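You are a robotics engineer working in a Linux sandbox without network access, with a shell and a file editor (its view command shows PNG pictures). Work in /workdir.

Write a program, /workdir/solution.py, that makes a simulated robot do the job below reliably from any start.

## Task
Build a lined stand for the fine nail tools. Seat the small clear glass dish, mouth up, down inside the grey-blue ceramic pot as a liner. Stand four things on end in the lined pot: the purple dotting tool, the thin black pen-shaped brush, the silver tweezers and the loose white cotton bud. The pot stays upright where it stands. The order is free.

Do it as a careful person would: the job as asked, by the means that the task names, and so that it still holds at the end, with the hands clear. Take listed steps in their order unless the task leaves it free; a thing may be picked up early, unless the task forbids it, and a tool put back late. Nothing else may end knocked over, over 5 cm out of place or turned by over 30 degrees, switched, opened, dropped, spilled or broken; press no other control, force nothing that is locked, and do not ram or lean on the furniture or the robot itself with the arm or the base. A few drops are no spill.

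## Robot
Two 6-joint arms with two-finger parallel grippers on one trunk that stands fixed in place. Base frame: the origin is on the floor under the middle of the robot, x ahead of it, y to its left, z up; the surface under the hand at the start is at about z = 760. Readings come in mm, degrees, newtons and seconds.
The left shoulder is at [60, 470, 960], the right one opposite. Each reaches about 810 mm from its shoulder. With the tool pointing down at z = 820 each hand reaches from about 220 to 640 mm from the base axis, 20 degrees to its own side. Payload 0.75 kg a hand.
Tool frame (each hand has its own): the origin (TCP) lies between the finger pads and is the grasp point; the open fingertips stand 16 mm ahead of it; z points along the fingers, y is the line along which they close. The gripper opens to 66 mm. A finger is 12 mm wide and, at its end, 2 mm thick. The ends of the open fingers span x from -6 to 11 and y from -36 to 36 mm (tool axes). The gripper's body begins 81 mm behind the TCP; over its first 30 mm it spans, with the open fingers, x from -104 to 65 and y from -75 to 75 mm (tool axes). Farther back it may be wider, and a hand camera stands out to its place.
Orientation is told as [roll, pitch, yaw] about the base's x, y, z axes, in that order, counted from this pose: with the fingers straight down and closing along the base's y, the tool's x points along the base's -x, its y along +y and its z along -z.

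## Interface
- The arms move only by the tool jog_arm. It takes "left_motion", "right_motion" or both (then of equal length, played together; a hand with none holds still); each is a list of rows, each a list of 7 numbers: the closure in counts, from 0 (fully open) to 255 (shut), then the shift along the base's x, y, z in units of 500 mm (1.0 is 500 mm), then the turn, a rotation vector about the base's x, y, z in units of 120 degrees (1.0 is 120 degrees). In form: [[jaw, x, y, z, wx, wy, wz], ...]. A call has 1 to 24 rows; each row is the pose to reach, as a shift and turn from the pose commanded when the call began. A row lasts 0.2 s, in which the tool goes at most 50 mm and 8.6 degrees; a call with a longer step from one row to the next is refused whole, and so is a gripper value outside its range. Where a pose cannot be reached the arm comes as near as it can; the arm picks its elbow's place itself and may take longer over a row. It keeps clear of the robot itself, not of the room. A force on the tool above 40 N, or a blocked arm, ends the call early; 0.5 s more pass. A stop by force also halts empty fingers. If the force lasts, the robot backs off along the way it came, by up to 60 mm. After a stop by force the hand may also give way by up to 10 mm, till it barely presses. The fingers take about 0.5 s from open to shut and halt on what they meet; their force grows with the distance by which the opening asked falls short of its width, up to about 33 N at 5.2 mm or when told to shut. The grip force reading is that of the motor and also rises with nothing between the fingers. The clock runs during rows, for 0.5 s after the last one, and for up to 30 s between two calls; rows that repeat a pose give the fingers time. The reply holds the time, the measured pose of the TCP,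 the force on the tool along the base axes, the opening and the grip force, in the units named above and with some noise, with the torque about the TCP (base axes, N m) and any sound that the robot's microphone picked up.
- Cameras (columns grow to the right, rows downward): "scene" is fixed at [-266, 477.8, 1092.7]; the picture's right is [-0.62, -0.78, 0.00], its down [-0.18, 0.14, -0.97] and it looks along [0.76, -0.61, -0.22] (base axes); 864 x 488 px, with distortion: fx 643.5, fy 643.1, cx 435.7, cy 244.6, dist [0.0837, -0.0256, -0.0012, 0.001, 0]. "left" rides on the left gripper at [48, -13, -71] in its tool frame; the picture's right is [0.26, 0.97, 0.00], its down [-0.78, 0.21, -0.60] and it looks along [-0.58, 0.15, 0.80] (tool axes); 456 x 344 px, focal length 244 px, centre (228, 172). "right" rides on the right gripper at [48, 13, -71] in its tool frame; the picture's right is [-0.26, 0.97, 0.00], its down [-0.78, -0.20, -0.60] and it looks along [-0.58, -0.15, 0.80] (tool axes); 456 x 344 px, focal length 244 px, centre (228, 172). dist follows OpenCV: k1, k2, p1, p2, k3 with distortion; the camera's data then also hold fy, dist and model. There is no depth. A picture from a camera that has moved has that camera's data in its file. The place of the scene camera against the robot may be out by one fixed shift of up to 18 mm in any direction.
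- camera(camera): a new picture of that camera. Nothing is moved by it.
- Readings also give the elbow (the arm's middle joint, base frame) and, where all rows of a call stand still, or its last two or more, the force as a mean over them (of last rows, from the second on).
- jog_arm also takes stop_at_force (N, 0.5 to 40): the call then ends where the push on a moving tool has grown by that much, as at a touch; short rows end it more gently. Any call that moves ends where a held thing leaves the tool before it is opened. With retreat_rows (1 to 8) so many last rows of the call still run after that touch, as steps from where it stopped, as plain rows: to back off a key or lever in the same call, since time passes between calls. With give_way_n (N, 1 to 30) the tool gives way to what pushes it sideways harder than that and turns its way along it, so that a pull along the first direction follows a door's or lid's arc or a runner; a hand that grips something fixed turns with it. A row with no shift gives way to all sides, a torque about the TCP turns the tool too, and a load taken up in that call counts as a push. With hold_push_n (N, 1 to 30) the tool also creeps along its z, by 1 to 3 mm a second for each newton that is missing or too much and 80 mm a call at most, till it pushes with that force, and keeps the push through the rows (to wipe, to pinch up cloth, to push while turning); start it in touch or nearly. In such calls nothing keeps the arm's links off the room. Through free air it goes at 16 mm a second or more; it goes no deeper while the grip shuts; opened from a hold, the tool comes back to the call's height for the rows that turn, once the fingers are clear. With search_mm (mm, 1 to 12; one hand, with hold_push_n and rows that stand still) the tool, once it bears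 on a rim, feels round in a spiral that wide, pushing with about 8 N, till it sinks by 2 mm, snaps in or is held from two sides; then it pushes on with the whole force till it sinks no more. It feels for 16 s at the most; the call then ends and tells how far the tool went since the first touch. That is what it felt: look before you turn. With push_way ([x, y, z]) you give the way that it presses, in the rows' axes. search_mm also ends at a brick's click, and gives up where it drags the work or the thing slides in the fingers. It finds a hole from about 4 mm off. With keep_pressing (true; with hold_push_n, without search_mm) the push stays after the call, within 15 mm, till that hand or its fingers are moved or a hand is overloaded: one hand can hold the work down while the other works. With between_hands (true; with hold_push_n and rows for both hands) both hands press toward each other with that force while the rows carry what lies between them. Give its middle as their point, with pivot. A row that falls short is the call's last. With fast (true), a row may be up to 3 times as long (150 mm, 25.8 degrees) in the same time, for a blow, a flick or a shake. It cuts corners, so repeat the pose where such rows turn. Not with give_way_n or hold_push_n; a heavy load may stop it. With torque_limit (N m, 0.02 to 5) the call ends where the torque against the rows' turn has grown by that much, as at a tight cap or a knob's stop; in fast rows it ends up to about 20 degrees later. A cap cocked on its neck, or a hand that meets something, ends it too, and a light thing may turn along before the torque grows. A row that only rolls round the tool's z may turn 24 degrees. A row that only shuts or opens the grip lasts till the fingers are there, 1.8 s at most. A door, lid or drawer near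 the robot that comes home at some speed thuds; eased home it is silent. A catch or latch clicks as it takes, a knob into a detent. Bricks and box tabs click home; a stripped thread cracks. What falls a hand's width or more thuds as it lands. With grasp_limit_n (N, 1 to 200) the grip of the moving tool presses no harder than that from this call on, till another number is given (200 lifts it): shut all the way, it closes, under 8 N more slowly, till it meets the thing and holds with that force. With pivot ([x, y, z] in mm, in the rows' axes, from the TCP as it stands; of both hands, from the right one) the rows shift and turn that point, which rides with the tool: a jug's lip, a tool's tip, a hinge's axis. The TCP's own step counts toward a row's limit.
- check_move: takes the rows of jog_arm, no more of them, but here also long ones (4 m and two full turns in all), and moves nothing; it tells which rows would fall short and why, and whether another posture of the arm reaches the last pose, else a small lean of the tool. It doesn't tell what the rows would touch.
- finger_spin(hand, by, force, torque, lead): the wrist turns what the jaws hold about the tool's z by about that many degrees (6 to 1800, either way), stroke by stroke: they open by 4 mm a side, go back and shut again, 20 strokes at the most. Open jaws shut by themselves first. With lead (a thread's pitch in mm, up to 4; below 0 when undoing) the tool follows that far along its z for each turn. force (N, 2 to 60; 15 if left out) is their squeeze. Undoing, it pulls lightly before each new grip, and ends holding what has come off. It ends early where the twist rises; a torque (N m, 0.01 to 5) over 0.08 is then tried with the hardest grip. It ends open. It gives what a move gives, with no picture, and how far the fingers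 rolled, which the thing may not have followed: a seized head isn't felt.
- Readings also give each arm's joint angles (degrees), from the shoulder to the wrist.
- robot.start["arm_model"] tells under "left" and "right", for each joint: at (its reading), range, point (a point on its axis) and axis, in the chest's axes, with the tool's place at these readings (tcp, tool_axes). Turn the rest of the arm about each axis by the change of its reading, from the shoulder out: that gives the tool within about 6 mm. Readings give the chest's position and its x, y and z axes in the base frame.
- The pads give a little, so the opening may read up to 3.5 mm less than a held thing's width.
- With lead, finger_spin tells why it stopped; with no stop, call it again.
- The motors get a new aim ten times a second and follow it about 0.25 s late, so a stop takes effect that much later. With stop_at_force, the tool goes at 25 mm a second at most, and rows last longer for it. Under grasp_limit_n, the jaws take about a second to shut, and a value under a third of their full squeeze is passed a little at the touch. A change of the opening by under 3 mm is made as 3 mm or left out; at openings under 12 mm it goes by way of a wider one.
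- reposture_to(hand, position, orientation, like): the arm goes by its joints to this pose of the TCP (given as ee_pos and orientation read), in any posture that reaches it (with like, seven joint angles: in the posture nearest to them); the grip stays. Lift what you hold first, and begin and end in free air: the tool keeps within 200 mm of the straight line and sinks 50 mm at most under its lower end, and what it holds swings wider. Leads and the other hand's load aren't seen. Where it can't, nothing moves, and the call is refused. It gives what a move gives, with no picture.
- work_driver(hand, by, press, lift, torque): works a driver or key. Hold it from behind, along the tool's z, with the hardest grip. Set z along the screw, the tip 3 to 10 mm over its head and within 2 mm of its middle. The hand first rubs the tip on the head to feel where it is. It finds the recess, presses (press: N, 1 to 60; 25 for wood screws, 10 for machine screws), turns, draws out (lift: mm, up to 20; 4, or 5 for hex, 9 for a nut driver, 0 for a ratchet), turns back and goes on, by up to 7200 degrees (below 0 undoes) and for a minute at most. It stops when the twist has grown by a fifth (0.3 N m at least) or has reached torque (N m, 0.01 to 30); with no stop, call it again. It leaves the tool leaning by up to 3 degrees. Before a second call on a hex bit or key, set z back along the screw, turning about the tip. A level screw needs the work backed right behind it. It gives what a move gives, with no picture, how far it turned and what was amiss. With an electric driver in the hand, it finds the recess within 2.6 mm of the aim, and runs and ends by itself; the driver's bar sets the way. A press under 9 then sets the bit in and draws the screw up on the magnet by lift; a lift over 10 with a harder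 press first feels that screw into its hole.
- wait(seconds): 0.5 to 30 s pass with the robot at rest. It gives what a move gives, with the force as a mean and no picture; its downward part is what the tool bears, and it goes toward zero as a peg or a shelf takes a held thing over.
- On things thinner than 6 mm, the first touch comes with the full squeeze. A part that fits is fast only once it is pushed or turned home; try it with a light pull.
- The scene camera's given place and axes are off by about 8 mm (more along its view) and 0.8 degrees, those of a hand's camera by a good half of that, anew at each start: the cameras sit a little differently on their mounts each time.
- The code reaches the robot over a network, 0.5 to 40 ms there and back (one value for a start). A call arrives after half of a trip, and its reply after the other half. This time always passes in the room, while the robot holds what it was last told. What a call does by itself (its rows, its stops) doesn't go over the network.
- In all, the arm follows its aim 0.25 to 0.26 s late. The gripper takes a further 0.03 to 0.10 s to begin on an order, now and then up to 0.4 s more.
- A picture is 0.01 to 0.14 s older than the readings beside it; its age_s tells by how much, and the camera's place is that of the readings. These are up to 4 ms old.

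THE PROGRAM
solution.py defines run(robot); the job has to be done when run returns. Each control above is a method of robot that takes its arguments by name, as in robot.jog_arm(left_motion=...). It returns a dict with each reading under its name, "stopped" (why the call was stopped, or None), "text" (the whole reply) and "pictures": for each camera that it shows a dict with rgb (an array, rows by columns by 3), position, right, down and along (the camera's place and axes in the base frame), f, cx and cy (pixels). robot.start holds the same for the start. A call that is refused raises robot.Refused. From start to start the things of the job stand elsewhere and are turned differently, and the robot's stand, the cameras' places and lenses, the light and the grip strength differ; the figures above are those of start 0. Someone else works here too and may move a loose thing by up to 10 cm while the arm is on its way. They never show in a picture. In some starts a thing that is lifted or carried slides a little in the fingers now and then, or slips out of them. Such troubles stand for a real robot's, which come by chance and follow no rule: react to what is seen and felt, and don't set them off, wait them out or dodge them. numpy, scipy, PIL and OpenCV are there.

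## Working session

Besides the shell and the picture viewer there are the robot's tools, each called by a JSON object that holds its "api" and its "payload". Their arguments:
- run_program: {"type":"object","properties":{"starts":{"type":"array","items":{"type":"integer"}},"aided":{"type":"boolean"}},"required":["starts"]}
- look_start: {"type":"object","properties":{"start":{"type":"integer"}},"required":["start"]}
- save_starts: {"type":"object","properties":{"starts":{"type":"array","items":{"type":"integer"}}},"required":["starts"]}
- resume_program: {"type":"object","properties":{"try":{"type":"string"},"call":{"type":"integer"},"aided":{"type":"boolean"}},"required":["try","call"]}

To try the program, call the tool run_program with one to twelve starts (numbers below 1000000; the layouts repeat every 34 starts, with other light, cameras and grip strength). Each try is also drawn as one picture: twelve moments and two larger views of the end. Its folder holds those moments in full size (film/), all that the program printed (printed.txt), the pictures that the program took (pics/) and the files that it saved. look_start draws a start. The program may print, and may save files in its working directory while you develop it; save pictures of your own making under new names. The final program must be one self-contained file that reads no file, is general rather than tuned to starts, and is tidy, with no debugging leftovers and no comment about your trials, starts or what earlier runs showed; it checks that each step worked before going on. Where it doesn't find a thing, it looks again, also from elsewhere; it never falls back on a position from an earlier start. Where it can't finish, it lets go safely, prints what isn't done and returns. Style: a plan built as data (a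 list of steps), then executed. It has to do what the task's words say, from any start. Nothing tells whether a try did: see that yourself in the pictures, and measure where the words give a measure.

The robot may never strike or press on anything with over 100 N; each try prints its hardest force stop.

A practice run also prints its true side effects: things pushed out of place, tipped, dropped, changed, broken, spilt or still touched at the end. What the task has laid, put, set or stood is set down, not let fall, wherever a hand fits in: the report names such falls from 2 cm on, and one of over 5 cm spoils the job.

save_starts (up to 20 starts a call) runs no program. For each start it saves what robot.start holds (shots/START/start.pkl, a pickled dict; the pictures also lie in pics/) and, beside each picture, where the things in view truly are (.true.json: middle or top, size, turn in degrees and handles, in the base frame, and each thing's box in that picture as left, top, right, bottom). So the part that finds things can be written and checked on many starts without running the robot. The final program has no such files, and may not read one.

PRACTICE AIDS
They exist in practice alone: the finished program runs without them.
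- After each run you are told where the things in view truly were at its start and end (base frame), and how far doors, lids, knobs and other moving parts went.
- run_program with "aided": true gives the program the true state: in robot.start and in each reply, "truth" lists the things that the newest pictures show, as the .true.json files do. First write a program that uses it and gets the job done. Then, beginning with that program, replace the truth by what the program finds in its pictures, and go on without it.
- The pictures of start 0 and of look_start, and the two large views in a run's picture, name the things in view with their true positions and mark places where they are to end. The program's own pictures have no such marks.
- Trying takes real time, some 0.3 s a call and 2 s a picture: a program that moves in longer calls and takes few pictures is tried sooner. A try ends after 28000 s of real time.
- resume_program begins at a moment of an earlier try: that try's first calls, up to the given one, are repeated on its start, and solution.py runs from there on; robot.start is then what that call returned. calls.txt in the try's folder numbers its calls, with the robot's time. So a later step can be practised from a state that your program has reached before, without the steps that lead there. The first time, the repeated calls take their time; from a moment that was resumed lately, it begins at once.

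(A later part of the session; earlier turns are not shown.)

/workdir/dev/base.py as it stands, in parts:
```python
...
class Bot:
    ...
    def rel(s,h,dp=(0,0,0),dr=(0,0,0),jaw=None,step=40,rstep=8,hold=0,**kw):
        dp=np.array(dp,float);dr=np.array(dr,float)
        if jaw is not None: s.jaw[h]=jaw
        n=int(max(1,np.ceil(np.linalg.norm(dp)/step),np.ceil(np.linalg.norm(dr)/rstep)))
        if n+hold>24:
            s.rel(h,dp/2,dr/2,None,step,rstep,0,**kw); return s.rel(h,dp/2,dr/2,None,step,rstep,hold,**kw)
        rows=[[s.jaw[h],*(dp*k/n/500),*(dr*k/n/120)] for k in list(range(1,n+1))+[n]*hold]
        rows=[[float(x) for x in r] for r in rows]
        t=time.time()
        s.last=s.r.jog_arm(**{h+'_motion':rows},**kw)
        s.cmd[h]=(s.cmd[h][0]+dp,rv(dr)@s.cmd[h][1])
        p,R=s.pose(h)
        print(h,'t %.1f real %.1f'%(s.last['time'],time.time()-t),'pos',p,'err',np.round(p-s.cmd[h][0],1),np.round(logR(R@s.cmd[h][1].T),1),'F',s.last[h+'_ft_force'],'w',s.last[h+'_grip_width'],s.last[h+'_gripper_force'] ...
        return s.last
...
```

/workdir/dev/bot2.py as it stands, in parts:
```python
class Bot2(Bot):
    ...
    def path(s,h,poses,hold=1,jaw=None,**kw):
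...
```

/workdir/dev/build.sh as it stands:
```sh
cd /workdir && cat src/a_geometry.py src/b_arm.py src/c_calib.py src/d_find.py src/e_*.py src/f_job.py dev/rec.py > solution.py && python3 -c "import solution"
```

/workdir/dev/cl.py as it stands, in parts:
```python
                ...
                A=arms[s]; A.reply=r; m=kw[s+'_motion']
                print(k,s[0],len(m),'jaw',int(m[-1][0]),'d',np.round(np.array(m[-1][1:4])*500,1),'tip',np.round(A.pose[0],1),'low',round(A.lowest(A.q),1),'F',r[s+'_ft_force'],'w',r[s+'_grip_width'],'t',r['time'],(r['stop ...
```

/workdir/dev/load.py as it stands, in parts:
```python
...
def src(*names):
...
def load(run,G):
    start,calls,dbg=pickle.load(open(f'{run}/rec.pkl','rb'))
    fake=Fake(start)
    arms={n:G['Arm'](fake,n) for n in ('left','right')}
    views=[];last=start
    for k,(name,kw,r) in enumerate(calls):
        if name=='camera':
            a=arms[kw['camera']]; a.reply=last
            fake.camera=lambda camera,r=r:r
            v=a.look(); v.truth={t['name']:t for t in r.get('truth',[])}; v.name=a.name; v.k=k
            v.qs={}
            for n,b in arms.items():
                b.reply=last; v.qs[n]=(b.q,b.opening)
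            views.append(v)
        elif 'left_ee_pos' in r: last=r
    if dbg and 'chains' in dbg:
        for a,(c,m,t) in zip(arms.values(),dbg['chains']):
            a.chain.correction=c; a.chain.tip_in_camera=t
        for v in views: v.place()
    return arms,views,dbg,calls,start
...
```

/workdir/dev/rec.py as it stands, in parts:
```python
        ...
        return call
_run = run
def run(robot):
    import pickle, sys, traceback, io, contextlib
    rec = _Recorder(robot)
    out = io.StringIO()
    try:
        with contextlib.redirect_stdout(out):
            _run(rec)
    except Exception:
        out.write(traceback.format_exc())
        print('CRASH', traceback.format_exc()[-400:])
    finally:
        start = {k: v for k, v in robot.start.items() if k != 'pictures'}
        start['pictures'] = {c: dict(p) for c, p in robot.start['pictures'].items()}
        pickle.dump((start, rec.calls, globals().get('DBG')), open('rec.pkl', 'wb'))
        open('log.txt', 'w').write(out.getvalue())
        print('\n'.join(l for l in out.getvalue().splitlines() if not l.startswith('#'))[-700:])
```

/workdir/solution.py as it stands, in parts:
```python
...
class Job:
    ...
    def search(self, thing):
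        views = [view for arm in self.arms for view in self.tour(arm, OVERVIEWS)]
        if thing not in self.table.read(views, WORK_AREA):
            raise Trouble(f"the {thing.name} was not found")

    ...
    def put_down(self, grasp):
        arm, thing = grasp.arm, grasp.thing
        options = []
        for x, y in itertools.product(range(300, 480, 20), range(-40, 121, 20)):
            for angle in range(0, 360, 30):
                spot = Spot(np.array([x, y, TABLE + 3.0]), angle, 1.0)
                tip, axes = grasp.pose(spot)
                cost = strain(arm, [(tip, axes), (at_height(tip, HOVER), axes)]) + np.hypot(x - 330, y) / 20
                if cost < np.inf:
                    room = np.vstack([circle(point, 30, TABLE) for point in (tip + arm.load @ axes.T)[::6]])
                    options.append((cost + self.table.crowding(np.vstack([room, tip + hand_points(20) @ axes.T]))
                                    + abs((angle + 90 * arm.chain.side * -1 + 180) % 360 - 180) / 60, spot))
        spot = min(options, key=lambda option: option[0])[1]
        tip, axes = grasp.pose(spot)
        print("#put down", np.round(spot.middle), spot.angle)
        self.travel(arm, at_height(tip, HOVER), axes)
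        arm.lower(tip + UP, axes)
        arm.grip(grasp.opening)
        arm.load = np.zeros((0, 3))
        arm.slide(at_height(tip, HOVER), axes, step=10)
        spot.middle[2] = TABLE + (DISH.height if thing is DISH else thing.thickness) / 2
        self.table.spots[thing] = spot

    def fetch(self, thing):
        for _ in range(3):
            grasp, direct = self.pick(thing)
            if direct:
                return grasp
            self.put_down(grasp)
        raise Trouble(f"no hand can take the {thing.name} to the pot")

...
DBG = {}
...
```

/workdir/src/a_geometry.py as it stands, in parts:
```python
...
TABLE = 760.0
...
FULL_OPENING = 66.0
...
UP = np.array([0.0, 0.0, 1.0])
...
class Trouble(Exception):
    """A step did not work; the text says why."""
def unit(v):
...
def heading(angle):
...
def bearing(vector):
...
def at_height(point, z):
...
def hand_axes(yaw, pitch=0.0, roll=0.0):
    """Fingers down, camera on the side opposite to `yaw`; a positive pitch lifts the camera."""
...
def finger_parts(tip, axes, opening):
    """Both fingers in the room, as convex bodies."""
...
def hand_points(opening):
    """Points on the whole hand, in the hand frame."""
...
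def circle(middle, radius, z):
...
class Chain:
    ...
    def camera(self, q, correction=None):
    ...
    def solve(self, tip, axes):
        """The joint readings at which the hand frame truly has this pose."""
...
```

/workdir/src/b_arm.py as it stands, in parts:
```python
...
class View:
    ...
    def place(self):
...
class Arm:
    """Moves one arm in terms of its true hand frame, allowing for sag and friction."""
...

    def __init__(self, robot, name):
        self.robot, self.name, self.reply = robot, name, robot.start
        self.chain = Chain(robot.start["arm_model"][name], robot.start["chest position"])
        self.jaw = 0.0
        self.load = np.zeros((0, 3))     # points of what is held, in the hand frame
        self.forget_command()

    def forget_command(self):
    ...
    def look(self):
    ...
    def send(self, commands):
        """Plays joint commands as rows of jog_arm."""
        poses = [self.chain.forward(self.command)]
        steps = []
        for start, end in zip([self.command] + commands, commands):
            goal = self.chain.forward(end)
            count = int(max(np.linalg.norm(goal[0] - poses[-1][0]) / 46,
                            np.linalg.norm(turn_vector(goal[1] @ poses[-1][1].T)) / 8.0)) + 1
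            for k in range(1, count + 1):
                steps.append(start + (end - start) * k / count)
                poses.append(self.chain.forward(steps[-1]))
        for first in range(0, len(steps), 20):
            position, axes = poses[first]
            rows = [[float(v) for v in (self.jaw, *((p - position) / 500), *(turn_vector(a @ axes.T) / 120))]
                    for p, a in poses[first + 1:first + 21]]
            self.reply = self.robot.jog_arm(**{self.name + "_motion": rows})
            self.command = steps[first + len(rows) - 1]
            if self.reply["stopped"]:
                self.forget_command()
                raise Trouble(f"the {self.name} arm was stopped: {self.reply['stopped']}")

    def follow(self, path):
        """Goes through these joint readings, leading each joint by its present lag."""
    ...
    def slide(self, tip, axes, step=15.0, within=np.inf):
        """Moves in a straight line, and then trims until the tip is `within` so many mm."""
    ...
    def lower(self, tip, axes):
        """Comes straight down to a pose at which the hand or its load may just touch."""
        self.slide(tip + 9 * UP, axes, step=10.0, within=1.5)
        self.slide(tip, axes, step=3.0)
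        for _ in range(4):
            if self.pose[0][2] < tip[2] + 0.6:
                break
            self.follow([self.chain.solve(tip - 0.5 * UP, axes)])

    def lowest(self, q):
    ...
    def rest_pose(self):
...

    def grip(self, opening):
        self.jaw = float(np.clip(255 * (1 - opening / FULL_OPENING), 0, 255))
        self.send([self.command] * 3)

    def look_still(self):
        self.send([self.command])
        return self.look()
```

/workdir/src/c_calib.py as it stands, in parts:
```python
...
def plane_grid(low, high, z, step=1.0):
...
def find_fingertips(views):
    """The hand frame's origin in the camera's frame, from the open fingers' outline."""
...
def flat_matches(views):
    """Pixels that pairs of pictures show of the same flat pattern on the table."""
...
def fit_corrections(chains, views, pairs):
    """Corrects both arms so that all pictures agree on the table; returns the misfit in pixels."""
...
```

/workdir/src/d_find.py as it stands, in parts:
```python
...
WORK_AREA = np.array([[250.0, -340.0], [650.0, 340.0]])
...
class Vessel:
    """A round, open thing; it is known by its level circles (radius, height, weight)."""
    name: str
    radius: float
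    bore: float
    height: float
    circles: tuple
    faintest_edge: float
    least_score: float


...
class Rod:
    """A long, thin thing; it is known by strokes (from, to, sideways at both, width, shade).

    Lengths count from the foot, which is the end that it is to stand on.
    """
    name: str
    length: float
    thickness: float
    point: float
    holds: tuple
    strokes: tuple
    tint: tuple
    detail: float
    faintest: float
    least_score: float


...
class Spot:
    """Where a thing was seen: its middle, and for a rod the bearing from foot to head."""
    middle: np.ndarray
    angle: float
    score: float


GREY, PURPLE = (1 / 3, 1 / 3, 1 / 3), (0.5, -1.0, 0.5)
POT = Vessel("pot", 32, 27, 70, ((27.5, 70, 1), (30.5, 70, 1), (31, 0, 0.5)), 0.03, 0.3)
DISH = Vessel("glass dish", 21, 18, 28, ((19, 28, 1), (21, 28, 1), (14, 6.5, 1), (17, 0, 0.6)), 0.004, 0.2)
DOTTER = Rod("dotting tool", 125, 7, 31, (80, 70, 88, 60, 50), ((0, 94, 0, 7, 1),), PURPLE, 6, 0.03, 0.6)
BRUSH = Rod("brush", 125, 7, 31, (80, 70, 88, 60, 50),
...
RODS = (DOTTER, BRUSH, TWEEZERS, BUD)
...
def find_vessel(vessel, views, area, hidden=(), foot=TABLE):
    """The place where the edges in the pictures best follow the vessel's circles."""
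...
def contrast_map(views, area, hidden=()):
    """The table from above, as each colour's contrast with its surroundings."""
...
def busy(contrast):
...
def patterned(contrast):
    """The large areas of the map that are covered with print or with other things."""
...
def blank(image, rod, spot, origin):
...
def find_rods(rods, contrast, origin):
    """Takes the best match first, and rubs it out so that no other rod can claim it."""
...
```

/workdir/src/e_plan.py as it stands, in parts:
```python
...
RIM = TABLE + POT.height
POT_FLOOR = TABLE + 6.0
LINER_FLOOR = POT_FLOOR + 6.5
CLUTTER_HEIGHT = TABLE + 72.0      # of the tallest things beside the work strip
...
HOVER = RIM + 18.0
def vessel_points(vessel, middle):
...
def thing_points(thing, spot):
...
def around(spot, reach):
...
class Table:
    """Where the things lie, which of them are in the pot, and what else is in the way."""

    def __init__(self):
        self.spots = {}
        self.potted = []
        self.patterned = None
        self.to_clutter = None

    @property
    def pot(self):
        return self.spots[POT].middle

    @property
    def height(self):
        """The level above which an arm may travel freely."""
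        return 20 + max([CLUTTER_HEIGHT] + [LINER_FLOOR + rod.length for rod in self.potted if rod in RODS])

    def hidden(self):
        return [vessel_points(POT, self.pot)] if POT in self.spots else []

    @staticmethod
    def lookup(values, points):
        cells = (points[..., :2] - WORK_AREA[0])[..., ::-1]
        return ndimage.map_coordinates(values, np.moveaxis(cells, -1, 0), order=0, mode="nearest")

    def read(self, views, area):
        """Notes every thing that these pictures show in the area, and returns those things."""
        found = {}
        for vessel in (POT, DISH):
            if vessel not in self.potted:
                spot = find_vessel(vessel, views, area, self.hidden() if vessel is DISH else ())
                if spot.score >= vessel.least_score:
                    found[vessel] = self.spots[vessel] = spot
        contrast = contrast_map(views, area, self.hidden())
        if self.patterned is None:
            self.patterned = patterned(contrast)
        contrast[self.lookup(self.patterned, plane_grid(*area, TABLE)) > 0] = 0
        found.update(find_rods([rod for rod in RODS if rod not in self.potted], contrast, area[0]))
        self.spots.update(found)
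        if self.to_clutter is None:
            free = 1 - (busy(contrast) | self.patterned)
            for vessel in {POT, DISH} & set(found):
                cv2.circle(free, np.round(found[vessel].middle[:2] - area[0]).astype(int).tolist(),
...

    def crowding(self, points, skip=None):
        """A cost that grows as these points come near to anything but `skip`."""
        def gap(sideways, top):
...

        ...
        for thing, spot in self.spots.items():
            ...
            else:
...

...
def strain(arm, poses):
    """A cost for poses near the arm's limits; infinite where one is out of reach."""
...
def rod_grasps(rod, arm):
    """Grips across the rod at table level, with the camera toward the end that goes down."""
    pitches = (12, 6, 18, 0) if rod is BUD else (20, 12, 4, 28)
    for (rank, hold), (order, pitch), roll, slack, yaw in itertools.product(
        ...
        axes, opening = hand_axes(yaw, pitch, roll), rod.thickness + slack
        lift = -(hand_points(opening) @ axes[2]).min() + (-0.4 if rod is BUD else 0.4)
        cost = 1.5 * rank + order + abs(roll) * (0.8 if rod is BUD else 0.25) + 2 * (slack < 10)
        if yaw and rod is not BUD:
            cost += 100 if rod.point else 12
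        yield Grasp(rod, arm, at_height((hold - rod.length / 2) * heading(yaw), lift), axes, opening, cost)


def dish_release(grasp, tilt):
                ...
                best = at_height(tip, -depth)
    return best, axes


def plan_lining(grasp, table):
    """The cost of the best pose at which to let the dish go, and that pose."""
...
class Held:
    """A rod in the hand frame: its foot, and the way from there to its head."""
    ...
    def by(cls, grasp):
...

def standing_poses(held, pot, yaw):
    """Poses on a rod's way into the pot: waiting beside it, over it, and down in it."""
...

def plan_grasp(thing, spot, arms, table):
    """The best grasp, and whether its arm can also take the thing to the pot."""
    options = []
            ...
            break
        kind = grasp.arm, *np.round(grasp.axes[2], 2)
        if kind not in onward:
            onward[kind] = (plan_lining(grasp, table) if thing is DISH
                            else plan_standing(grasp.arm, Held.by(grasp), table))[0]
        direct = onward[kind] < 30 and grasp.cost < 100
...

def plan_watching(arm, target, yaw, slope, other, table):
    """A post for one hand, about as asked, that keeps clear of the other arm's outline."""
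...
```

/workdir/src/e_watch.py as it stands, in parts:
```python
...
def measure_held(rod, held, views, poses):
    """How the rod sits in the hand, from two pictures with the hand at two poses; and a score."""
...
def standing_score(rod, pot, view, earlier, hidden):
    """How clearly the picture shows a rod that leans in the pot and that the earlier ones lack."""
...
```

View /workdir/dev/m0.png

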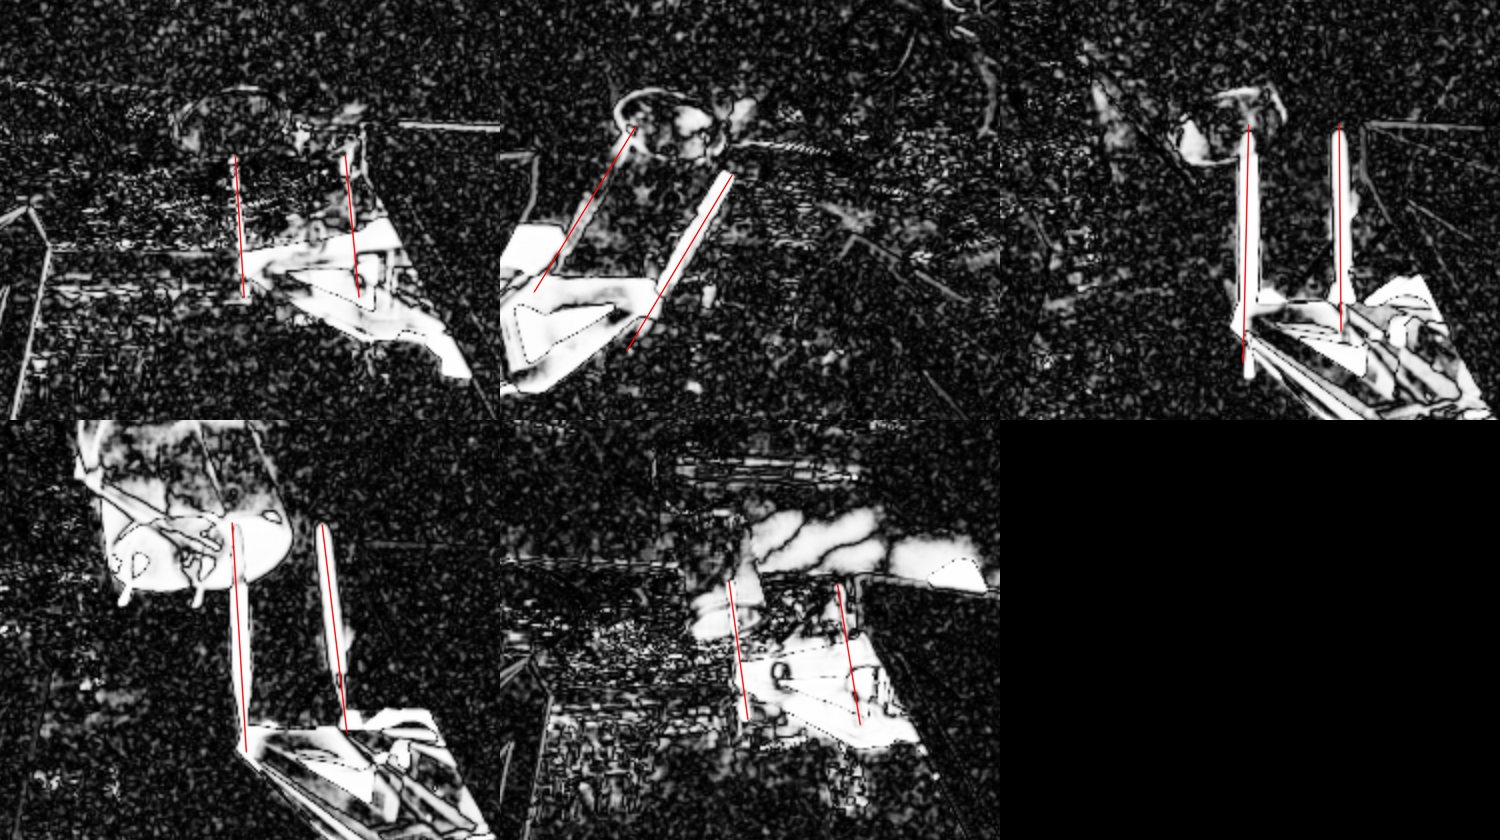

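```bash
cd /workdir && python3 - <<'E'
import re
def sub(path,old,new,cnt=1):
    s=open(path).read(); assert old in s,(path,old[:60]); open(path,'w').write(s.replace(old,new,cnt))
B='src/b_arm.py'
sub(B,'''    def __init__(self, robot, name):
        self.robot, self.name, self.reply = robot, name, robot.start
''','''    def __init__(self, robot, name, reply):
        self.robot, self.name = robot, name
        self.reply = reply               # the latest readings, shared by both arms
''')
sub(B,'''            self.reply = self.robot.jog_arm(**{self.name + "_motion": rows})
''','''            self.reply.update(self.robot.jog_arm(**{self.name + "_motion": rows}))
''')
sub(B,'''        """Comes straight down to a pose at which the hand or its load may just touch."""
        self.slide(tip + 9 * UP, axes, step=10.0, within=1.5)
        self.slide(tip, axes, step=3.0)
        for _ in range(4):
            if self.pose[0][2] < tip[2] + 0.6:
                break
            self.follow([self.chain.solve(tip - 0.5 * UP, axes)])
''','''        """Comes straight down to a pose at which the hand or its load may touch, and eases off."""
        self.slide(tip + 9 * UP, axes, step=10.0, within=1.5)
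        self.slide(tip - UP, axes, step=3.0)
        if self.pose[0][2] > tip[2] + 1.0:
            self.slide(tip - UP, axes)
        rise = self.chain.solve(tip + UP, axes) - self.chain.solve(tip, axes)
        self.send([self.command + rise - self.way * self.PLAY / 2] * 2)
        self.way = np.zeros(6)
''')
sub(B,'''    def grip(self, opening):
        self.jaw = float(np.clip(255 * (1 - opening / FULL_OPENING), 0, 255))
        self.send([self.command] * 3)
''','''    def grip(self, opening):
        jaw = float(np.clip(255 * (1 - opening / FULL_OPENING), 0, 255))
        if jaw != self.jaw:
            self.jaw = jaw
            self.send([self.command] * 3)
''')
D='src/d_find.py'
sub(D,'''    point: float
    holds: tuple
''','''    point: float       # length of its fine end; a rod without one may stand either way up
    holds: tuple       # where to grip it, best first
    seat: tuple        # where in the liner to put its foot
''')
sub(D,'''    angle: float
    score: float

''','''    angle: float
    score: float

    def gap(self, other):
        """Millimetres plus degrees between two sightings."""
        return np.linalg.norm(self.middle - other.middle) + abs((self.angle - other.angle + 180) % 360 - 180)

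''')
s=open(D).read()
a=s.index('DOTTER = Rod'); b=s.index('RODS = ')
s=s[:a]+'''DOTTER = Rod("dotting tool", 125, 7, 31, (76, 68, 84, 60, 50), (-5, 2), ((0, 94, 0, 7, 1),), PURPLE, 6, 0.03, 0.6)
BRUSH = Rod("brush", 125, 7, 31, (76, 68, 84, 60, 50), (0, -5),
            ((0, 94, 0, 7, -1.1), (0, 105, 0, 14, -0.22), (94, 125, 0, 3, -0.3)), GREY, 6, 0.1, 0.65)
TWEEZERS = Rod("tweezers", 110, 9, 0, (58, 52, 66, 74), (3, 4),
               ((0, 110, 4.3, 2.5, -0.22), (0, 110, -4.3, 2.5, -0.22), (40, 85, 0, 4, -0.3), (0, 105, 0, 11, -0.15)),
               GREY, 7, 0.02, 0.6)
BUD = Rod("cotton bud", 74, 4, 0, (54, 48), (7, 0),
          ((0, 74, 0, 9, -0.16), (1, 73, 0, 2.2, 0.22), (2, 13, 0, 4, 0.17), (61, 72, 0, 4, 0.17)),
          GREY, 2.5, 0.01, 0.55)
'''+s[b:]
s=s.replace('0.004, 0.2)','0.004, 0.25)')
open(D,'w').write(s)

P='src/e_plan.py'
s=open(P).read()
a=s.index('    def __init__(self):\n        self.spots'); b=s.index('    def crowding(self')
s=s[:a]+'''    def __init__(self):
        self.spots = {}
        self.potted = []
        self.liner_offset = np.zeros(3)
        self.patterned = None
        self.to_clutter = None

    @property
    def pot(self):
        return self.spots[POT].middle

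    @property
    def pot_top(self):
        return max([RIM] + [LINER_FLOOR + rod.length for rod in self.potted if rod in RODS])

    @property
    def height(self):
        """The level above which an arm may travel freely."""
        return 20 + max(CLUTTER_HEIGHT, self.pot_top)

    def hidden(self):
        """The pot and what stands in it, which cover a part of the table in any picture."""
        spread = (self.pot_top - RIM) / 2
        top = circle(self.pot + [spread / 2, 0, 0], POT.radius + spread / 2, self.pot_top)
        return [np.vstack([vessel_points(POT, self.pot), top])]

    @staticmethod
    def lookup(values, points):
        cells = (points[..., :2] - WORK_AREA[0])[..., ::-1]
        return ndimage.map_coordinates(values, np.moveaxis(cells, -1, 0), order=0, mode="nearest")

    def read(self, views):
        """Notes afresh where everything is, from pictures of the whole table."""
        self.spots = {}
        for vessel in (POT, DISH):
            if vessel not in self.potted:
                spot = find_vessel(vessel, views, WORK_AREA, self.hidden() if vessel is DISH else ())
                note(vessel.name, spot.middle, spot.score)
                if spot.score >= vessel.least_score:
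                    self.spots[vessel] = spot
                elif vessel is POT:
                    raise Trouble("the pot was not found")
        contrast = contrast_map(views, WORK_AREA, self.hidden())
        if self.patterned is None:
            self.patterned = patterned(contrast)
        contrast[self.patterned > 0] = 0
        self.spots.update(find_rods([rod for rod in RODS if rod not in self.potted], contrast, WORK_AREA[0]))
        free = 1 - (busy(contrast) | self.patterned)
        for vessel in {POT, DISH} & set(self.spots):
            cv2.circle(free, np.round(self.spots[vessel].middle[:2] - WORK_AREA[0]).astype(int).tolist(),
                       int(vessel.radius + 15), 1, -1)
        self.to_clutter = cv2.distanceTransform(free, cv2.DIST_L2, 5)

    def find(self, thing, view, believed):
        """Where one picture shows the thing, near the place at which it is believed to be."""
        area = around(believed, 150)
        if thing is DISH:
            spot = find_vessel(DISH, [view], area, self.hidden())
            return spot if spot.score >= DISH.least_score else None
        contrast = contrast_map([view], area, self.hidden())
        contrast[self.lookup(self.patterned, plane_grid(*area, TABLE)) > 0] = 0
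        for other in set(RODS) & set(self.spots) - {thing}:
            blank(contrast, other, self.spots[other], area[0])
        spot = find_rods([rod for rod in RODS if rod not in self.potted], contrast, area[0]).get(thing)
        if spot and not thing.point and heading(spot.angle) @ heading(believed.angle) < 0:
            spot.angle += 180
        return spot

'''+s[b:]
s=s.replace('''        lift = -(hand_points(opening) @ axes[2]).min() + (-0.4 if rod is BUD else 0.4)
        cost = 1.5 * rank + order + abs(roll) * (0.8 if rod is BUD else 0.25) + 2 * (slack < 10)
        if yaw and rod is not BUD:
            cost += 100 if rod.point else 12
''','''        lift = -(hand_points(opening) @ axes[2]).min()
        cost = 1.5 * rank + order + abs(roll) * (0.3 if rod.point else 1.5) + 2 * (slack < 10)
        if yaw and rod is not BUD:
            cost += 100 if rod.point else 5
''')
s=s.replace("pitches = (12, 6, 18, 0) if rod is BUD else","pitches = (6, 12, 0, 18) if rod is BUD else")
a=s.index('def standing_poses'); b=s.index('def plan_grasp')
s=s[:a]+'''def standing_poses(rod, held, table, yaw):
    """Poses on a rod's way into the pot: beside it, over it, and down in it."""
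    seat = table.pot + table.liner_offset + [*rod.seat, 0]
    tip, axes = held.pose(at_height(seat, LINER_FLOOR + 7), yaw)
    fingers = tip + hand_points(20) @ axes.T
    across = np.abs(np.linalg.norm(fingers[:, :2] - table.pot[:2], axis=1) - POT.bore - 2) < 8
    tip = tip + max(RIM + 4 - fingers[across, 2].min(initial=np.inf), 0) * UP
    over = held.pose(at_height(seat, RIM + 32), yaw)[0]
    return (over - 45 * heading(yaw), axes), (over, axes), (tip, axes)


def plan_standing(arm, rod, held, table, yaws=range(-105, 106, 15)):
    """The cost of the best bearing from which to stand a rod in the pot, and that bearing."""
    options = [(np.inf, None)]
    for yaw in yaws:
        poses = standing_poses(rod, held, table, yaw)
        tip, axes = poses[-1]
        cost = strain(arm, poses + ((tip - 45 * axes[:, 2], axes),))
        if cost < np.inf:
            cost += table.crowding(tip + hand_points(20) @ axes.T, POT)
            options.append((cost + abs(yaw - 60 * arm.chain.side) / 30, yaw))
    return min(options, key=lambda option: option[0])


'''+s[b:]
s=s.replace("plan_standing(grasp.arm, Held.by(grasp), table)","plan_standing(grasp.arm, thing, Held.by(grasp), table)")
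s=s.replace("kind = grasp.arm, *np.round(grasp.axes[2], 2)","kind = grasp.arm, *np.round(grasp.axes[2], 2)")
s=s.replace('''    """The best grasp, and whether its arm can also take the thing to the pot."""''','''    """The best grasp, and whether its arm can then take the thing straight to the pot."""''')
s=s.replace('''    return best


def watching_pose''','''    return best[1:]


def plan_put_down(grasp, arms, table):
    """A free place for what is held, if possible one from which it can be taken to the pot."""
    arm, thing = grasp.arm, grasp.thing
    level = TABLE + (thing.height if thing is DISH else thing.thickness) / 2
    options = []
    for x, y, angle in itertools.product(range(300, 480, 25), range(-75, 126, 25), range(0, 360, 30)):
        spot = Spot(np.array([x, y, level]), angle, 1.0)
        tip, axes = grasp.pose(spot)
        cost = strain(arm, [(tip, axes), (at_height(tip, HOVER), axes)])
        if cost < np.inf:
            room = [circle(point, 25, TABLE)[::2] for point in thing_points(thing, spot)[::5]]
            cost += table.crowding(np.vstack([*room, tip + hand_points(20) @ axes.T]))
            options.append((cost + np.hypot(x - 340, y) / 20, spot))
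    if not options:
        raise Trouble(f"there is no place to put the {thing.name} down")
    options.sort(key=lambda option: option[0])
    tried = set()
    for cost, spot in options:
        kind = (*spot.middle,) if thing is DISH else spot.angle
        if cost < options[0][0] + 12 and kind not in tried:
            tried.add(kind)
            if plan_grasp(thing, spot, arms, table)[1]:
                return spot
    return options[0][1]


def watching_pose''')
a=s.index('def plan_watching')
s=s[:a]+'''def plan_watching(arm, target, yaw, slope, nearest, table, other=None):
    """A post for one hand's camera, about as asked, clear of the other arm's outline."""
    options = [(np.inf, None)]
    for swing, steeper, distance in itertools.product(range(-90, 91, 15), (0, -10, 10, -20), range(nearest, 420, 30)):
        pose = watching_pose(arm, target, yaw + swing, slope + steeper, distance)
        cost = strain(arm, [pose]) + (swing / 25) ** 2 + (steeper / 10) ** 2 + distance / 30
        if cost < min(option[0] for option in options):
            q = arm.chain.solve(*pose)
            way = np.linspace(arm.chain.solve(*arm.rest_pose), q, 5)[2:]
            gap = np.inf if other is None else min(cdist(arm.chain.outline(step), other).min() for step in way)
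            if gap > 40 and arm.lowest(q) > table.height - 10:
                options.append((cost + max(80 - gap, 0) / 5, pose))
    if len(options) == 1:
        raise Trouble(f"the {arm.name} camera cannot be brought to look at {np.round(target)}")
    return min(options, key=lambda option: option[0])[1]


'''
open(P,'w').write(s)
sub('dev/load.py',"arms={n:G['Arm'](fake,n) for n","arms={n:G['Arm'](fake,n,start) for n")
sub('dev/load.py',"    g={}\n","    g={'note':lambda *a:None}\n")
E
cat > src/f_job.py <<'E'
# ------------------------------------------------------------------------------------------
# The steps of the job
# ------------------------------------------------------------------------------------------
# Poses of the left hand from which to take pictures, mirrored for the right one:
# x, y, z, yaw, pitch, roll.
OVERVIEWS = [(270, 200, 990, 0, 5, 0), (260, 60, 980, 0, 5, 0), (370, 130, 980, 0, 10, 0),
             (390, 40, 930, 10, -12, 0), (460, 170, 950, 60, -5, 0), (490, 130, 930, 125, -10, 0)]
SLANTED_VIEWS = [(470, 120, 930, -10, -35, 0), (480, 60, 930, 75, -40, 0), (400, 260, 930, -30, 0, 25)]
EMPTY = 0.35        # shut fingers that read less hold nothing


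class Job:
    def __init__(self, robot):
        reply = dict(robot.start)
        self.arms = [Arm(robot, "left", reply), Arm(robot, "right", reply)]
        self.table = Table()
        self.grasp = None       # by which a thing is being held
        self.shifts = itertools.cycle([(0, 0), (15, 25), (-10, -20)])
        self.swings = itertools.cycle([25, -25, 45, -45])

    def other(self, arm):
        return self.arms[arm is self.arms[0]]

    def travel(self, arm, tip, axes):
        arm.travel(tip, axes, self.table.height)

    def park(self, arm):
        if np.linalg.norm(arm.pose[0] - arm.rest_pose[0]) > 30:
            self.travel(arm, *arm.rest_pose)

    # Looking
    def look_at(self, arm, target, yaw, slope, nearest, other=None):
        self.travel(arm, *plan_watching(arm, target, yaw, slope, nearest, self.table, other))
        arm.grip(FULL_OPENING)
        return arm.look_still()

    def tour(self, poses):
        """Each hand's pictures from these poses, which are shifted a little every time."""
        forward, outward = next(self.shifts)
        views = {}
        for arm in self.arms:
            self.park(self.other(arm))
            arm.grip(FULL_OPENING)
            side, views[arm] = arm.chain.side, []
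            for x, y, z, yaw, pitch, roll in poses:
                self.travel(arm, (x + forward, -side * (y + outward), z), hand_axes(side * yaw, pitch, side * roll))
                views[arm].append(arm.look_still())
        return views

    def survey(self):
        """Calibrates both arms on the patterned mat, and notes where everything lies."""
        tours = self.tour(OVERVIEWS + SLANTED_VIEWS)
        views = sum(tours.values(), [])
        for arm, own in tours.items():
            arm.chain.tip_in_camera = find_fingertips(own)
        for view in views:
            view.place()
        pairs = flat_matches(views)
        note("pairs", len(pairs))
        if len(pairs) < 15 or fit_corrections([arm.chain for arm in self.arms], views, pairs) > 0.6:
            raise Trouble("the pictures of the table do not agree")
        self.table.read(views)
        note("survey", [(thing.name, round(spot.score, 2)) for thing, spot in self.table.spots.items()])

    def search(self):
        note("SEARCH")
        self.table.read(sum(self.tour(OVERVIEWS).values(), []))

    def locate(self, thing):
        """Looks closely until the thing is seen where it was believed to be, and plans the grasp."""
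        for attempt in range(6):
            if not {thing, POT} <= set(self.table.spots):
                self.search()
            believed = self.table.spots.pop(thing, None)
            if believed is None:
                raise Trouble(f"the {thing.name} was not found")
            grasp, direct = plan_grasp(thing, believed, self.arms, self.table)
            note("plan", thing.name, grasp.arm.name, grasp.cost, direct, grasp.tip, grasp.axes[2], grasp.opening)
            self.park(self.other(grasp.arm))
            yaw = bearing(-grasp.pose(believed)[1][:, 0]) + (next(self.swings) if attempt else 0)
            seen = self.table.find(thing, self.look_at(grasp.arm, believed.middle, yaw, 75, 180), believed)
            note("seen", seen and (round(seen.score, 2), round(seen.gap(believed), 1)))
            if seen:
                self.table.spots[thing] = seen
                if seen.gap(believed) < 8:
                    return grasp, direct
        raise Trouble(f"the {thing.name} could not be made out")

    # Taking and putting down
    def check_grip(self):
        if self.grasp.arm.opening < EMPTY:
            raise Trouble(f"the {self.grasp.thing.name} is not in the fingers")

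    def let_go(self, opening):
        arm, self.grasp = self.grasp.arm, None
        arm.load = np.zeros((0, 3))
        arm.grip(opening)

    def pick(self, thing):
        grasp, direct = self.locate(thing)
        arm, spot = grasp.arm, self.table.spots[thing]
        tip, axes = grasp.pose(spot)
        arm.grip(grasp.opening)
        self.travel(arm, tip + 28 * UP, axes)
        view = arm.look_still()
        mark("hover", thing=thing.name, middle=spot.middle, angle=spot.angle)
        arm.lower(tip, axes)
        note("down", arm.pose[0] - tip, arm.reply[arm.name + "_ft_force"])
        arm.grip(0)
        note("gripped", arm.opening, arm.reply[arm.name + "_gripper_force"])
        peek(arm)
        if not thing.grip[0] < arm.opening < thing.grip[1]:
            raise Trouble(f"the fingers did not close on the {thing.name} as they should")
        self.grasp, arm.load = grasp, (thing_points(thing, self.table.spots.pop(thing)) - tip) @ axes
        arm.slide(tip + 30 * UP, axes, step=10)
        peek(arm)
        self.check_grip()
        return direct

    def put_down(self):
        grasp, arm = self.grasp, self.grasp.arm
        spot = plan_put_down(grasp, self.arms, self.table)
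        note("put down", spot.middle, spot.angle)
        tip, axes = grasp.pose(spot)
        self.park(self.other(arm))
        self.travel(arm, tip + 30 * UP, axes)
        arm.lower(tip + UP, axes)
        self.let_go(grasp.opening)
        self.table.spots[grasp.thing] = spot
        arm.slide(tip + 40 * UP, axes, step=10)

    def fetch(self, thing):
        """Takes the thing up, by way of another place where it can't go straight to the pot."""
        for _ in range(3):
            if self.pick(thing):
                return self.grasp
            self.put_down()
        raise Trouble(f"no hand can take the {thing.name} to the pot")

    def recover(self):
        """Sets down what is held and brings both hands clear."""
        for arm in self.arms:
            arm.forget_command()
        if self.grasp and self.grasp.arm.opening < EMPTY:
            self.let_go(10)
        if self.grasp:
            self.put_down()
        for arm in self.arms:
            if arm.jaw == 255:
                arm.grip(arm.opening + 8)
        for arm in sorted(self.arms, key=lambda one: -one.pose[0][2]):
            self.park(arm)

    # Working at the pot
    def watch_pot(self, poses, level, yaw, slope):
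        """Posts the free hand's camera on the pot; tells whether it stands where it was."""
        holder = self.grasp.arm
        outline = np.vstack([holder.chain.outline(holder.chain.solve(*pose)) for pose in poses])
        believed, views = self.table.spots[POT], []
        for swing, steeper in ((0, 0), (30, 15), (-30, 25)):
            views.append(self.look_at(self.other(holder), at_height(believed.middle, level), yaw + swing,
                                      slope + steeper, 220, outline))
            seen = find_vessel(POT, views, around(believed, 130))
            mark("pot", middle=believed.middle)
            note("pot", seen.middle - believed.middle, seen.score)
            if seen.gap(believed) < 7:
                return True
        if seen.score < POT.least_score:
            raise Trouble("the pot is not to be seen")
        self.table.spots[POT] = seen
        self.park(self.other(holder))
        return False

    def line(self):
        """Lowers the tilted dish into the pot as deep as the fingers go, and lets it settle."""
        arm = self.fetch(DISH).arm
        for _ in range(3):
            cost, pose = plan_lining(self.grasp, self.table)
            if cost == np.inf:
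                raise Trouble("the pot is out of reach")
            tip, axes = pose
            above = at_height(tip, RIM + 52)
            beside = above + 90 * unit(at_height(arm.chain.shoulder - above, 0))
            self.travel(arm, beside, axes)
            if self.watch_pot([(point, axes) for point in (beside, above, tip)], RIM, -50 * arm.chain.side, 45):
                break
        else:
            raise Trouble("the pot does not keep its place")
        peek(arm)
        arm.slide(above, axes, within=1.5)
        peek(arm), peek(self.other(arm))
        arm.slide(at_height(tip, RIM + 25), axes, step=8, within=1.2)
        arm.slide(at_height(tip, RIM), axes, step=6, within=1.5)
        arm.slide(tip, axes, step=5)
        note("in", arm.pose[0] - tip, tip[2] - RIM, arm.opening)
        peek(arm)
        self.check_grip()
        if arm.pose[0][2] > tip[2] + 6:
            raise Trouble("the dish does not go into the pot")
        self.let_go(9)
        arm.slide(above, axes, step=6)
        self.park(self.other(arm))
        self.check_liner(arm)

    def check_liner(self, arm):
        yaw = bearing(self.table.pot - arm.chain.shoulder)
        views = [self.look_at(arm, at_height(self.table.pot, RIM - 30), yaw + swing, 80, 170) for swing in (-40, 40)]
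        pot = find_vessel(POT, views, around(self.table.spots[POT], 100))
        dish = find_vessel(DISH, views, around(pot, 9), foot=POT_FLOOR)
        mark("liner", middle=self.table.pot)
        note("liner", pot.middle - self.table.pot, pot.score, dish.middle - pot.middle, dish.score)
        if pot.score < POT.least_score:
            del self.table.spots[POT]
            raise Trouble("the pot is not to be seen")
        self.table.spots[POT] = pot
        self.table.liner_offset = at_height(dish.middle - pot.middle, 0)
        self.table.potted.append(DISH)

    def stand(self, rod):
        """Turns the rod upright, measures how it hangs, lowers it into the liner and lets go."""
        arm, held = self.fetch(rod).arm, Held.by(self.grasp)
        watcher = self.other(arm)
        for _ in range(3):
            yaw = self.bearing_for(rod, held)
            poses = standing_poses(rod, held, self.table, yaw)
            self.travel(arm, *poses[0])
            if self.watch_pot(poses, RIM + 45, yaw - 90 * arm.chain.side, 30):
                break
        else:
            raise Trouble("the pot does not keep its place")
        for _ in range(3):
            views, places = [], []
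            for pose in poses[:2]:
                arm.slide(*pose)
                views.append(watcher.look())
                places.append(arm.pose)
            self.check_grip()
            seen, score = measure_held(rod, held, views, places)
            mark("held", thing=rod.name, arm=arm.name, foot=held.foot, way=held.way)
            note("held", yaw, seen.foot - held.foot, np.degrees(np.arcsin(np.cross(held.way, seen.way)[1])), score, arm.opening)
            if score < 5:
                break
            moved, held = np.linalg.norm(seen.foot - held.foot), seen
            yaw = self.bearing_for(rod, held, (yaw - 15, yaw, yaw + 15)) if moved > 8 else yaw
            poses = standing_poses(rod, held, self.table, yaw)
            if moved < 8:
                break
        else:
            raise Trouble(f"the {rod.name} does not keep still in the fingers")
        beside, over, (tip, axes) = poses
        arm.slide(over[0] - 15 * UP, axes, within=2)
        arm.slide(tip, axes, step=8)
        note("in", arm.pose[0] - tip, tip[2] + (axes @ held.foot)[2], arm.opening)
        peek(watcher)
        self.check_grip()
        self.let_go(20)
        self.table.potted.append(rod)
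        arm.slide(tip - 45 * axes[:, 2], axes, step=8)
        arm.slide(*places[0])
        after = watcher.look()
        score = standing_score(rod, self.table.pot, after, views, finger_parts(*arm.pose, 20))
        mark("stands", thing=rod.name, arm=arm.name, middle=self.table.pot)
        note("stands", score)
        self.park(watcher)

    def bearing_for(self, rod, held, *yaws):
        cost, yaw = plan_standing(self.grasp.arm, rod, held, self.table, *yaws)
        if cost > 60:
            raise Trouble(f"the {rod.name} cannot be brought upright over the pot")
        return yaw


# What each step is to achieve, how, and whether the later steps depend on it.
PLAN = [
    ("look over the table", Job.survey, (), True),
    ("seat the glass dish in the pot", Job.line, (), True),
    ("stand the cotton bud in the pot", Job.stand, (BUD,), False),
    ("stand the tweezers in the pot", Job.stand, (TWEEZERS,), False),
    ("stand the brush in the pot", Job.stand, (BRUSH,), False),
    ("stand the dotting tool in the pot", Job.stand, (DOTTER,), False),
]
ATTEMPTS = 5


def run(robot):
    job = Job(robot)

    def attempt(action, *things):
        try:
            action(job, *things)
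            return True
        except (Trouble, robot.Refused) as trouble:
            print(f"Trouble: {trouble}")
            return False

    def recover():
        return any(attempt(Job.recover) for _ in range(3))

    left = []
    for number, (aim, action, things, needed) in enumerate(PLAN):
        done = attempt(action, *things)
        for _ in range(ATTEMPTS - 1):
            done = done or (recover() and attempt(action, *things))
        keep(job)
        if not done:
            left.append(aim)
            if not recover() or needed:
                left += [step[0] for step in PLAN[number + 1:]]
                break
    recover()
    print("Not done: " + "; ".join(left) if left else "Done: the lined pot holds all four things.")
E
python3 - <<'E'
def sub(path,old,new,cnt=1):
    s=open(path).read(); assert old in s,(path,old[:60]); open(path,'w').write(s.replace(old,new,cnt))
D='/workdir/src/d_find.py'
sub(D,"    height: float\n    circles","    height: float\n    grip: tuple        # least and greatest opening of fingers that hold it properly\n    circles")
sub(D,"    seat: tuple ","    grip: tuple        # least and greatest opening of fingers that hold it properly\n    seat: tuple ")
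sub(D,'"pot", 32, 27, 70, ','"pot", 32, 27, 70, (), ')
sub(D,'21, 18, 28, ','21, 18, 28, (1.5, 7), ')
sub(D,'(76, 68, 84, 60, 50), (-5','(76, 68, 84, 60, 50), (4, 9), (-5')
sub(D,'(76, 68, 84, 60, 50), (0','(76, 68, 84, 60, 50), (4, 9), (0')
sub(D,'(58, 52, 66, 74), ','(58, 52, 66, 74), (0.35, 10), ')
sub(D,'(54, 48), ','(54, 48), (0.35, 5), ')
R='/workdir/dev/rec.py'
sub(R,"_run = run\n",'''DBG = {'marks': []}
def note(*a):
    def f(x):
        if isinstance(x, np.ndarray): return str(np.round(x, 2 if np.abs(x).max() <= 1 else 1).tolist())
        if isinstance(x, (float, np.floating)): return f'{x:.2f}'
        return str(x)
    print('#%d' % len(DBG['rec'].calls), *map(f, a))
def mark(kind, **kw): DBG['marks'].append((kind, len(DBG['rec'].calls) - 1, kw))
def peek(arm): arm.look()
def keep(job): DBG['chains'] = [(a.chain.correction, a.chain.mount, a.chain.tip_in_camera) for a in job.arms]
_run = run
''')
sub(R,"    out = io.StringIO()\n","    out = io.StringIO()\n    DBG['rec'] = rec\n")
sub(R,"        start = {k","        del DBG['rec']\n        start = {k")
E
cat > dev/plans.py <<'E'
"""plan all grasps on the true layouts"""
import sys,time,json; sys.path.insert(0,'dev')
from load import *
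G=src('a_geometry','b_arm','c_calib','d_find','e_plan'); globals().update({k:v for k,v in G.items() if k[0]!='_'})
TN={POT:'tool pot',DISH:'glass dish',DOTTER:'dotting tool',BRUSH:'clean-up brush',TWEEZERS:'decal tweezers',BUD:'cotton bud'}
arms,views,dbg,calls,start=load('runs/005_start0',G); arms=list(arms.values())
for a in arms: a.chain.correction*=0
def cam(a,w,tg): 
    c=a.chain.camera(a.chain.solve(*w))[0]; return bearing(tg-c),np.linalg.norm(tg-c)
for s in map(int,sys.argv[1:]):
    T={}
    for c in ['scene','left','right']:
        for t in json.load(open(f'shots/{s}/pics/000_{c}.true.json'))['things']: T.setdefault(t['name'],t)
    tb=Table(); tb.to_clutter=np.full((680,400),50.)
    for k,n in TN.items():
        if n in T: tb.spots[k]=Spot(np.array(T[n]['centre']),0 if isinstance(k,Vessel) else T[n]['yaw'] if k is TWEEZERS else 90,1)
    out=[]; t0=time.time()
    for k in (DISH,BUD,TWEEZERS,BRUSH,DOTTER):
      if k not in tb.spots: continue
      try:
        sp=tb.spots.pop(k)
        g,direct=plan_grasp(k,sp,arms,tb)
        yaw=bearing(-g.pose(sp)[1][:,0]); b,d=cam(g.arm,plan_watching(g.arm,sp.middle,yaw,75,180,tb),sp.middle)
        o=f"{k.name[:2]} {g.arm.name[0]}{g.cost:.0f}"+(f" r{np.degrees(np.arcsin(g.axes[2,1])):.0f}" if abs(g.axes[2,1])>.01 and k is not DISH else '')+(f' L{d:.0f}' if d>260 else '')
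        if not direct:
            sp=plan_put_down(g,arms,tb); g,direct=plan_grasp(k,sp,arms,tb); o+=f' RELAY {g.arm.name[0]} {direct}'
        other=arms[g.arm is arms[0]]
        if direct and k is not DISH:
            h=Held.by(g); yaw=plan_standing(g.arm,k,h,tb)[1]; P=standing_poses(k,h,tb,yaw)
            ol=np.vstack([g.arm.chain.outline(g.arm.chain.solve(*p)) for p in P])
            tg=at_height(tb.pot,RIM+45); b,d=cam(other,plan_watching(other,tg,yaw-90*g.arm.chain.side,30,220,tb,ol),tg)
            o+=f' y{yaw} w{abs(b-yaw):.0f}@{d:.0f}'
        elif direct:
            tip,axes=plan_lining(g,tb)[1]; above=at_height(tip,RIM+52); beside=above+90*unit(at_height(g.arm.chain.shoulder-above,0))
            ol=np.vstack([g.arm.chain.outline(g.arm.chain.solve(p,axes)) for p in (tip,above,beside)])
            tg=at_height(tb.pot,RIM); b,d=cam(other,plan_watching(other,tg,-50*g.arm.chain.side,45,220,tb,ol),tg)
            o+=f' d{RIM-tip[2]:.0f} @{d:.0f}'
      except Trouble as e: o+=' !!'+str(e)
      out.append(o); tb.potted.append(k)
    print(s,'|'.join(out),f'{time.time()-t0:.0f}s')
E
sh dev/build.sh; (python3 dev/plans.py $(seq 0 16) > /tmp/p1.txt &  python3 dev/plans.py $(seq 17 33) > /tmp/p2.txt; wait); cat /tmp/p1.txt /tmp/p2.txt
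```

```text
0 gl l6 d25 @311|co l0 y-60 w89@251|tw r0 y15 w90@278|br l0 y15 w89@281|do l0 L268 y-15 w104@251 4s
1 gl l0 d25 @311|co l0 y-60 w89@251|tw r1 y30 w105@248|br l0 y15 w89@281|do l0 L268 y-15 w104@251 3s
2 gl l0 d25 @311|co l0 y-60 w89@251|tw r0 y30 w105@248|br l0 y15 w74@311|do l0 L268 y0 w89@281 3s
3 gl r6 d15 @308|co r0 y60 w90@248|tw r2 y60 w90@248|br l0 y15 w89@281|do l0 L268 y-15 w104@251 3s
4 gl r0 d21 @308|co r0 y60 w90@248|tw r1 y15 w90@278|br l0 y-15 w104@251|do l0 L268 y-15 w104@251 3s
5 gl l0 d25 @311|co r0 y75 w90@248|tw r2 y15 w105@248|br l0 y15 w89@281|do l0 L268 y-15 w104@251 4s
6 gl l14 d15 @341|co l0 y-60 w89@251|tw l4 y-15 w104@251|br l0 y15 w89@281|do l0 L268 y-15 w104@251 3s
7 gl l0 d25 @311|co l0 y-60 w89@251|tw r0 y30 w105@248|br l0 y15 w89@281|do l0 L268 y-15 w104@251 3s
8 gl l15 d15 @401|co l0 y-60 w89@251|tw r0 y75 w90@248|br l0 y15 w89@281|do l3 L268 y-15 w104@251 3s
9 gl l0 d25 @311|co l0 y-60 w89@251|tw r0 y75 w90@248|br l0 y15 w89@281|do l4 L268 y-15 w104@251 3s
10 gl l0 d25 @311|co l0 y-60 w89@251|tw r0 y75 w90@248|br l0 y15 w89@281|do l3 L268 y0 w89@281 3s
11 gl l0 d25 @341|co l0 y-60 w89@251|tw r0 y75 w90@248|br l0 y15 w89@281|do l7 r-10 L268 y0 w89@281 3s
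12 gl r0 RELAY l True d25 @311|co l1 y-60 w89@251|tw l5 y-15 w104@251|br l0 y15 w74@311|do l0 L268 y0 w89@281 6s
13 gl r0 d18 @248|co l0 y-60 w89@251|tw r0 y15 w90@278|br l0 y15 w89@281|do l0 L268 y-15 w104@251 3s
14 gl l0 d25 @311|co l0 y-60 w89@251|tw r0 y30 w105@248|br l0 y15 w89@281|do l0 L268 y-15 w104@251 3s
15 gl l0 d25 @311|co l0 y-60 w89@251|tw r0 y75 w90@248|br l0 y15 w89@281|do l0 L268 y-15 w104@251 3s
16 gl r5 d15 @308|co r0 y60 w90@248|tw r0 y15 w90@278|br l0 y15 w74@311|do l0 L268 y-15 w104@251 3s
17 gl l3 d25 @311|co l0 y-60 w89@251|tw r0 y30 w105@248|br l0 y15 w89@281|do l0 L268 y-15 w104@251 3s
18 gl r0 d25 @338|co l0 y-60 w89@251|tw r0 y0 w90@278|br l0 y0 w89@281|do l0 L268 y-15 w104@251 4s
19 gl r0 d25 @308|co r0 y60 w90@248|tw r0 y0 w90@278|br l0 y0 w89@281|do l0 L268 y-15 w104@251 3s
20 gl r0 d25 @278|co r0 y60 w90@248|tw r0 y15 w90@278|br l0 y0 w89@281|do l0 L268 y-15 w104@251 3s
21 gl l2 d25 @311|co r0 y60 w90@248|tw r0 y75 w90@248|br l0 y15 w89@281|do l0 L268 y-15 w104@251 3s
22 gl l6 d25 @311|co l1 y-60 w89@251|tw r5 y30 w105@248|br l0 y15 w74@311|do l5 r-10 L268 y-15 w104@251 4s
23 gl r0 d18 @248|co r0 y60 w90@248|tw r0 y15 w90@278|br l0 y15 w89@281|do l0 L268 y-15 w104@251 3s
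24 gl l0 d25 @311|co l0 y-60 w89@251|tw r0 y30 w105@248|br l0 y15 w89@281|do l0 L268 y-15 w104@251 3s
25 gl l0 d25 @281|co l0 y-60 w89@251|tw r0 y30 w105@248|br l0 y15 w89@281|do l0 L268 y-15 w104@251 3s
26 gl l1 d25 @311|co r0 y75 w90@248|tw r0 y30 w105@248|br l0 y15 w89@281|do l4 r-10 L268 y-15 w104@251 3s
27 gl r0 RELAY l True d25 @281|co r0 y60 w90@248|tw r2 y60 w90@248|br l0 y15 w74@311|do l0 L268 y-15 w104@251 6s
28 gl l2 d25 @281|co l0 y-60 w89@251|tw r3 y60 w90@248|br l0 y15 w89@281|do l0 L268 y-15 w104@251 3s
29 gl r0 RELAY l True d25 @311|co l1 y-60 w89@251|tw r0 y30 w105@248|br l0 y15 w74@311|do l10 r-20 L268 y-15 w104@251 5s
30 gl l0 d25 @281|co l0 y-60 w89@251|tw r2 y60 w90@248|br l0 y15 w74@311|do l0 L268 y0 w89@281 3s
31 gl r0 d25 @308|co r16 y60 w90@248|tw l0 y-15 w104@251|br l0 y15 w89@281|do l0 L268 y-15 w104@251 4s
32 gl r0 d21 @308|co r0 y60 w90@248|tw r0 y15 w90@278|br l0 y0 w89@281|do l0 L268 y-15 w104@251 3s
33 gl l0 d25 @311|co l0 y-60 w89@251|tw r0 y75 w90@248|br l0 y15 w89@281|do l4 r-10 L268 y-15 w104@251 3s
```

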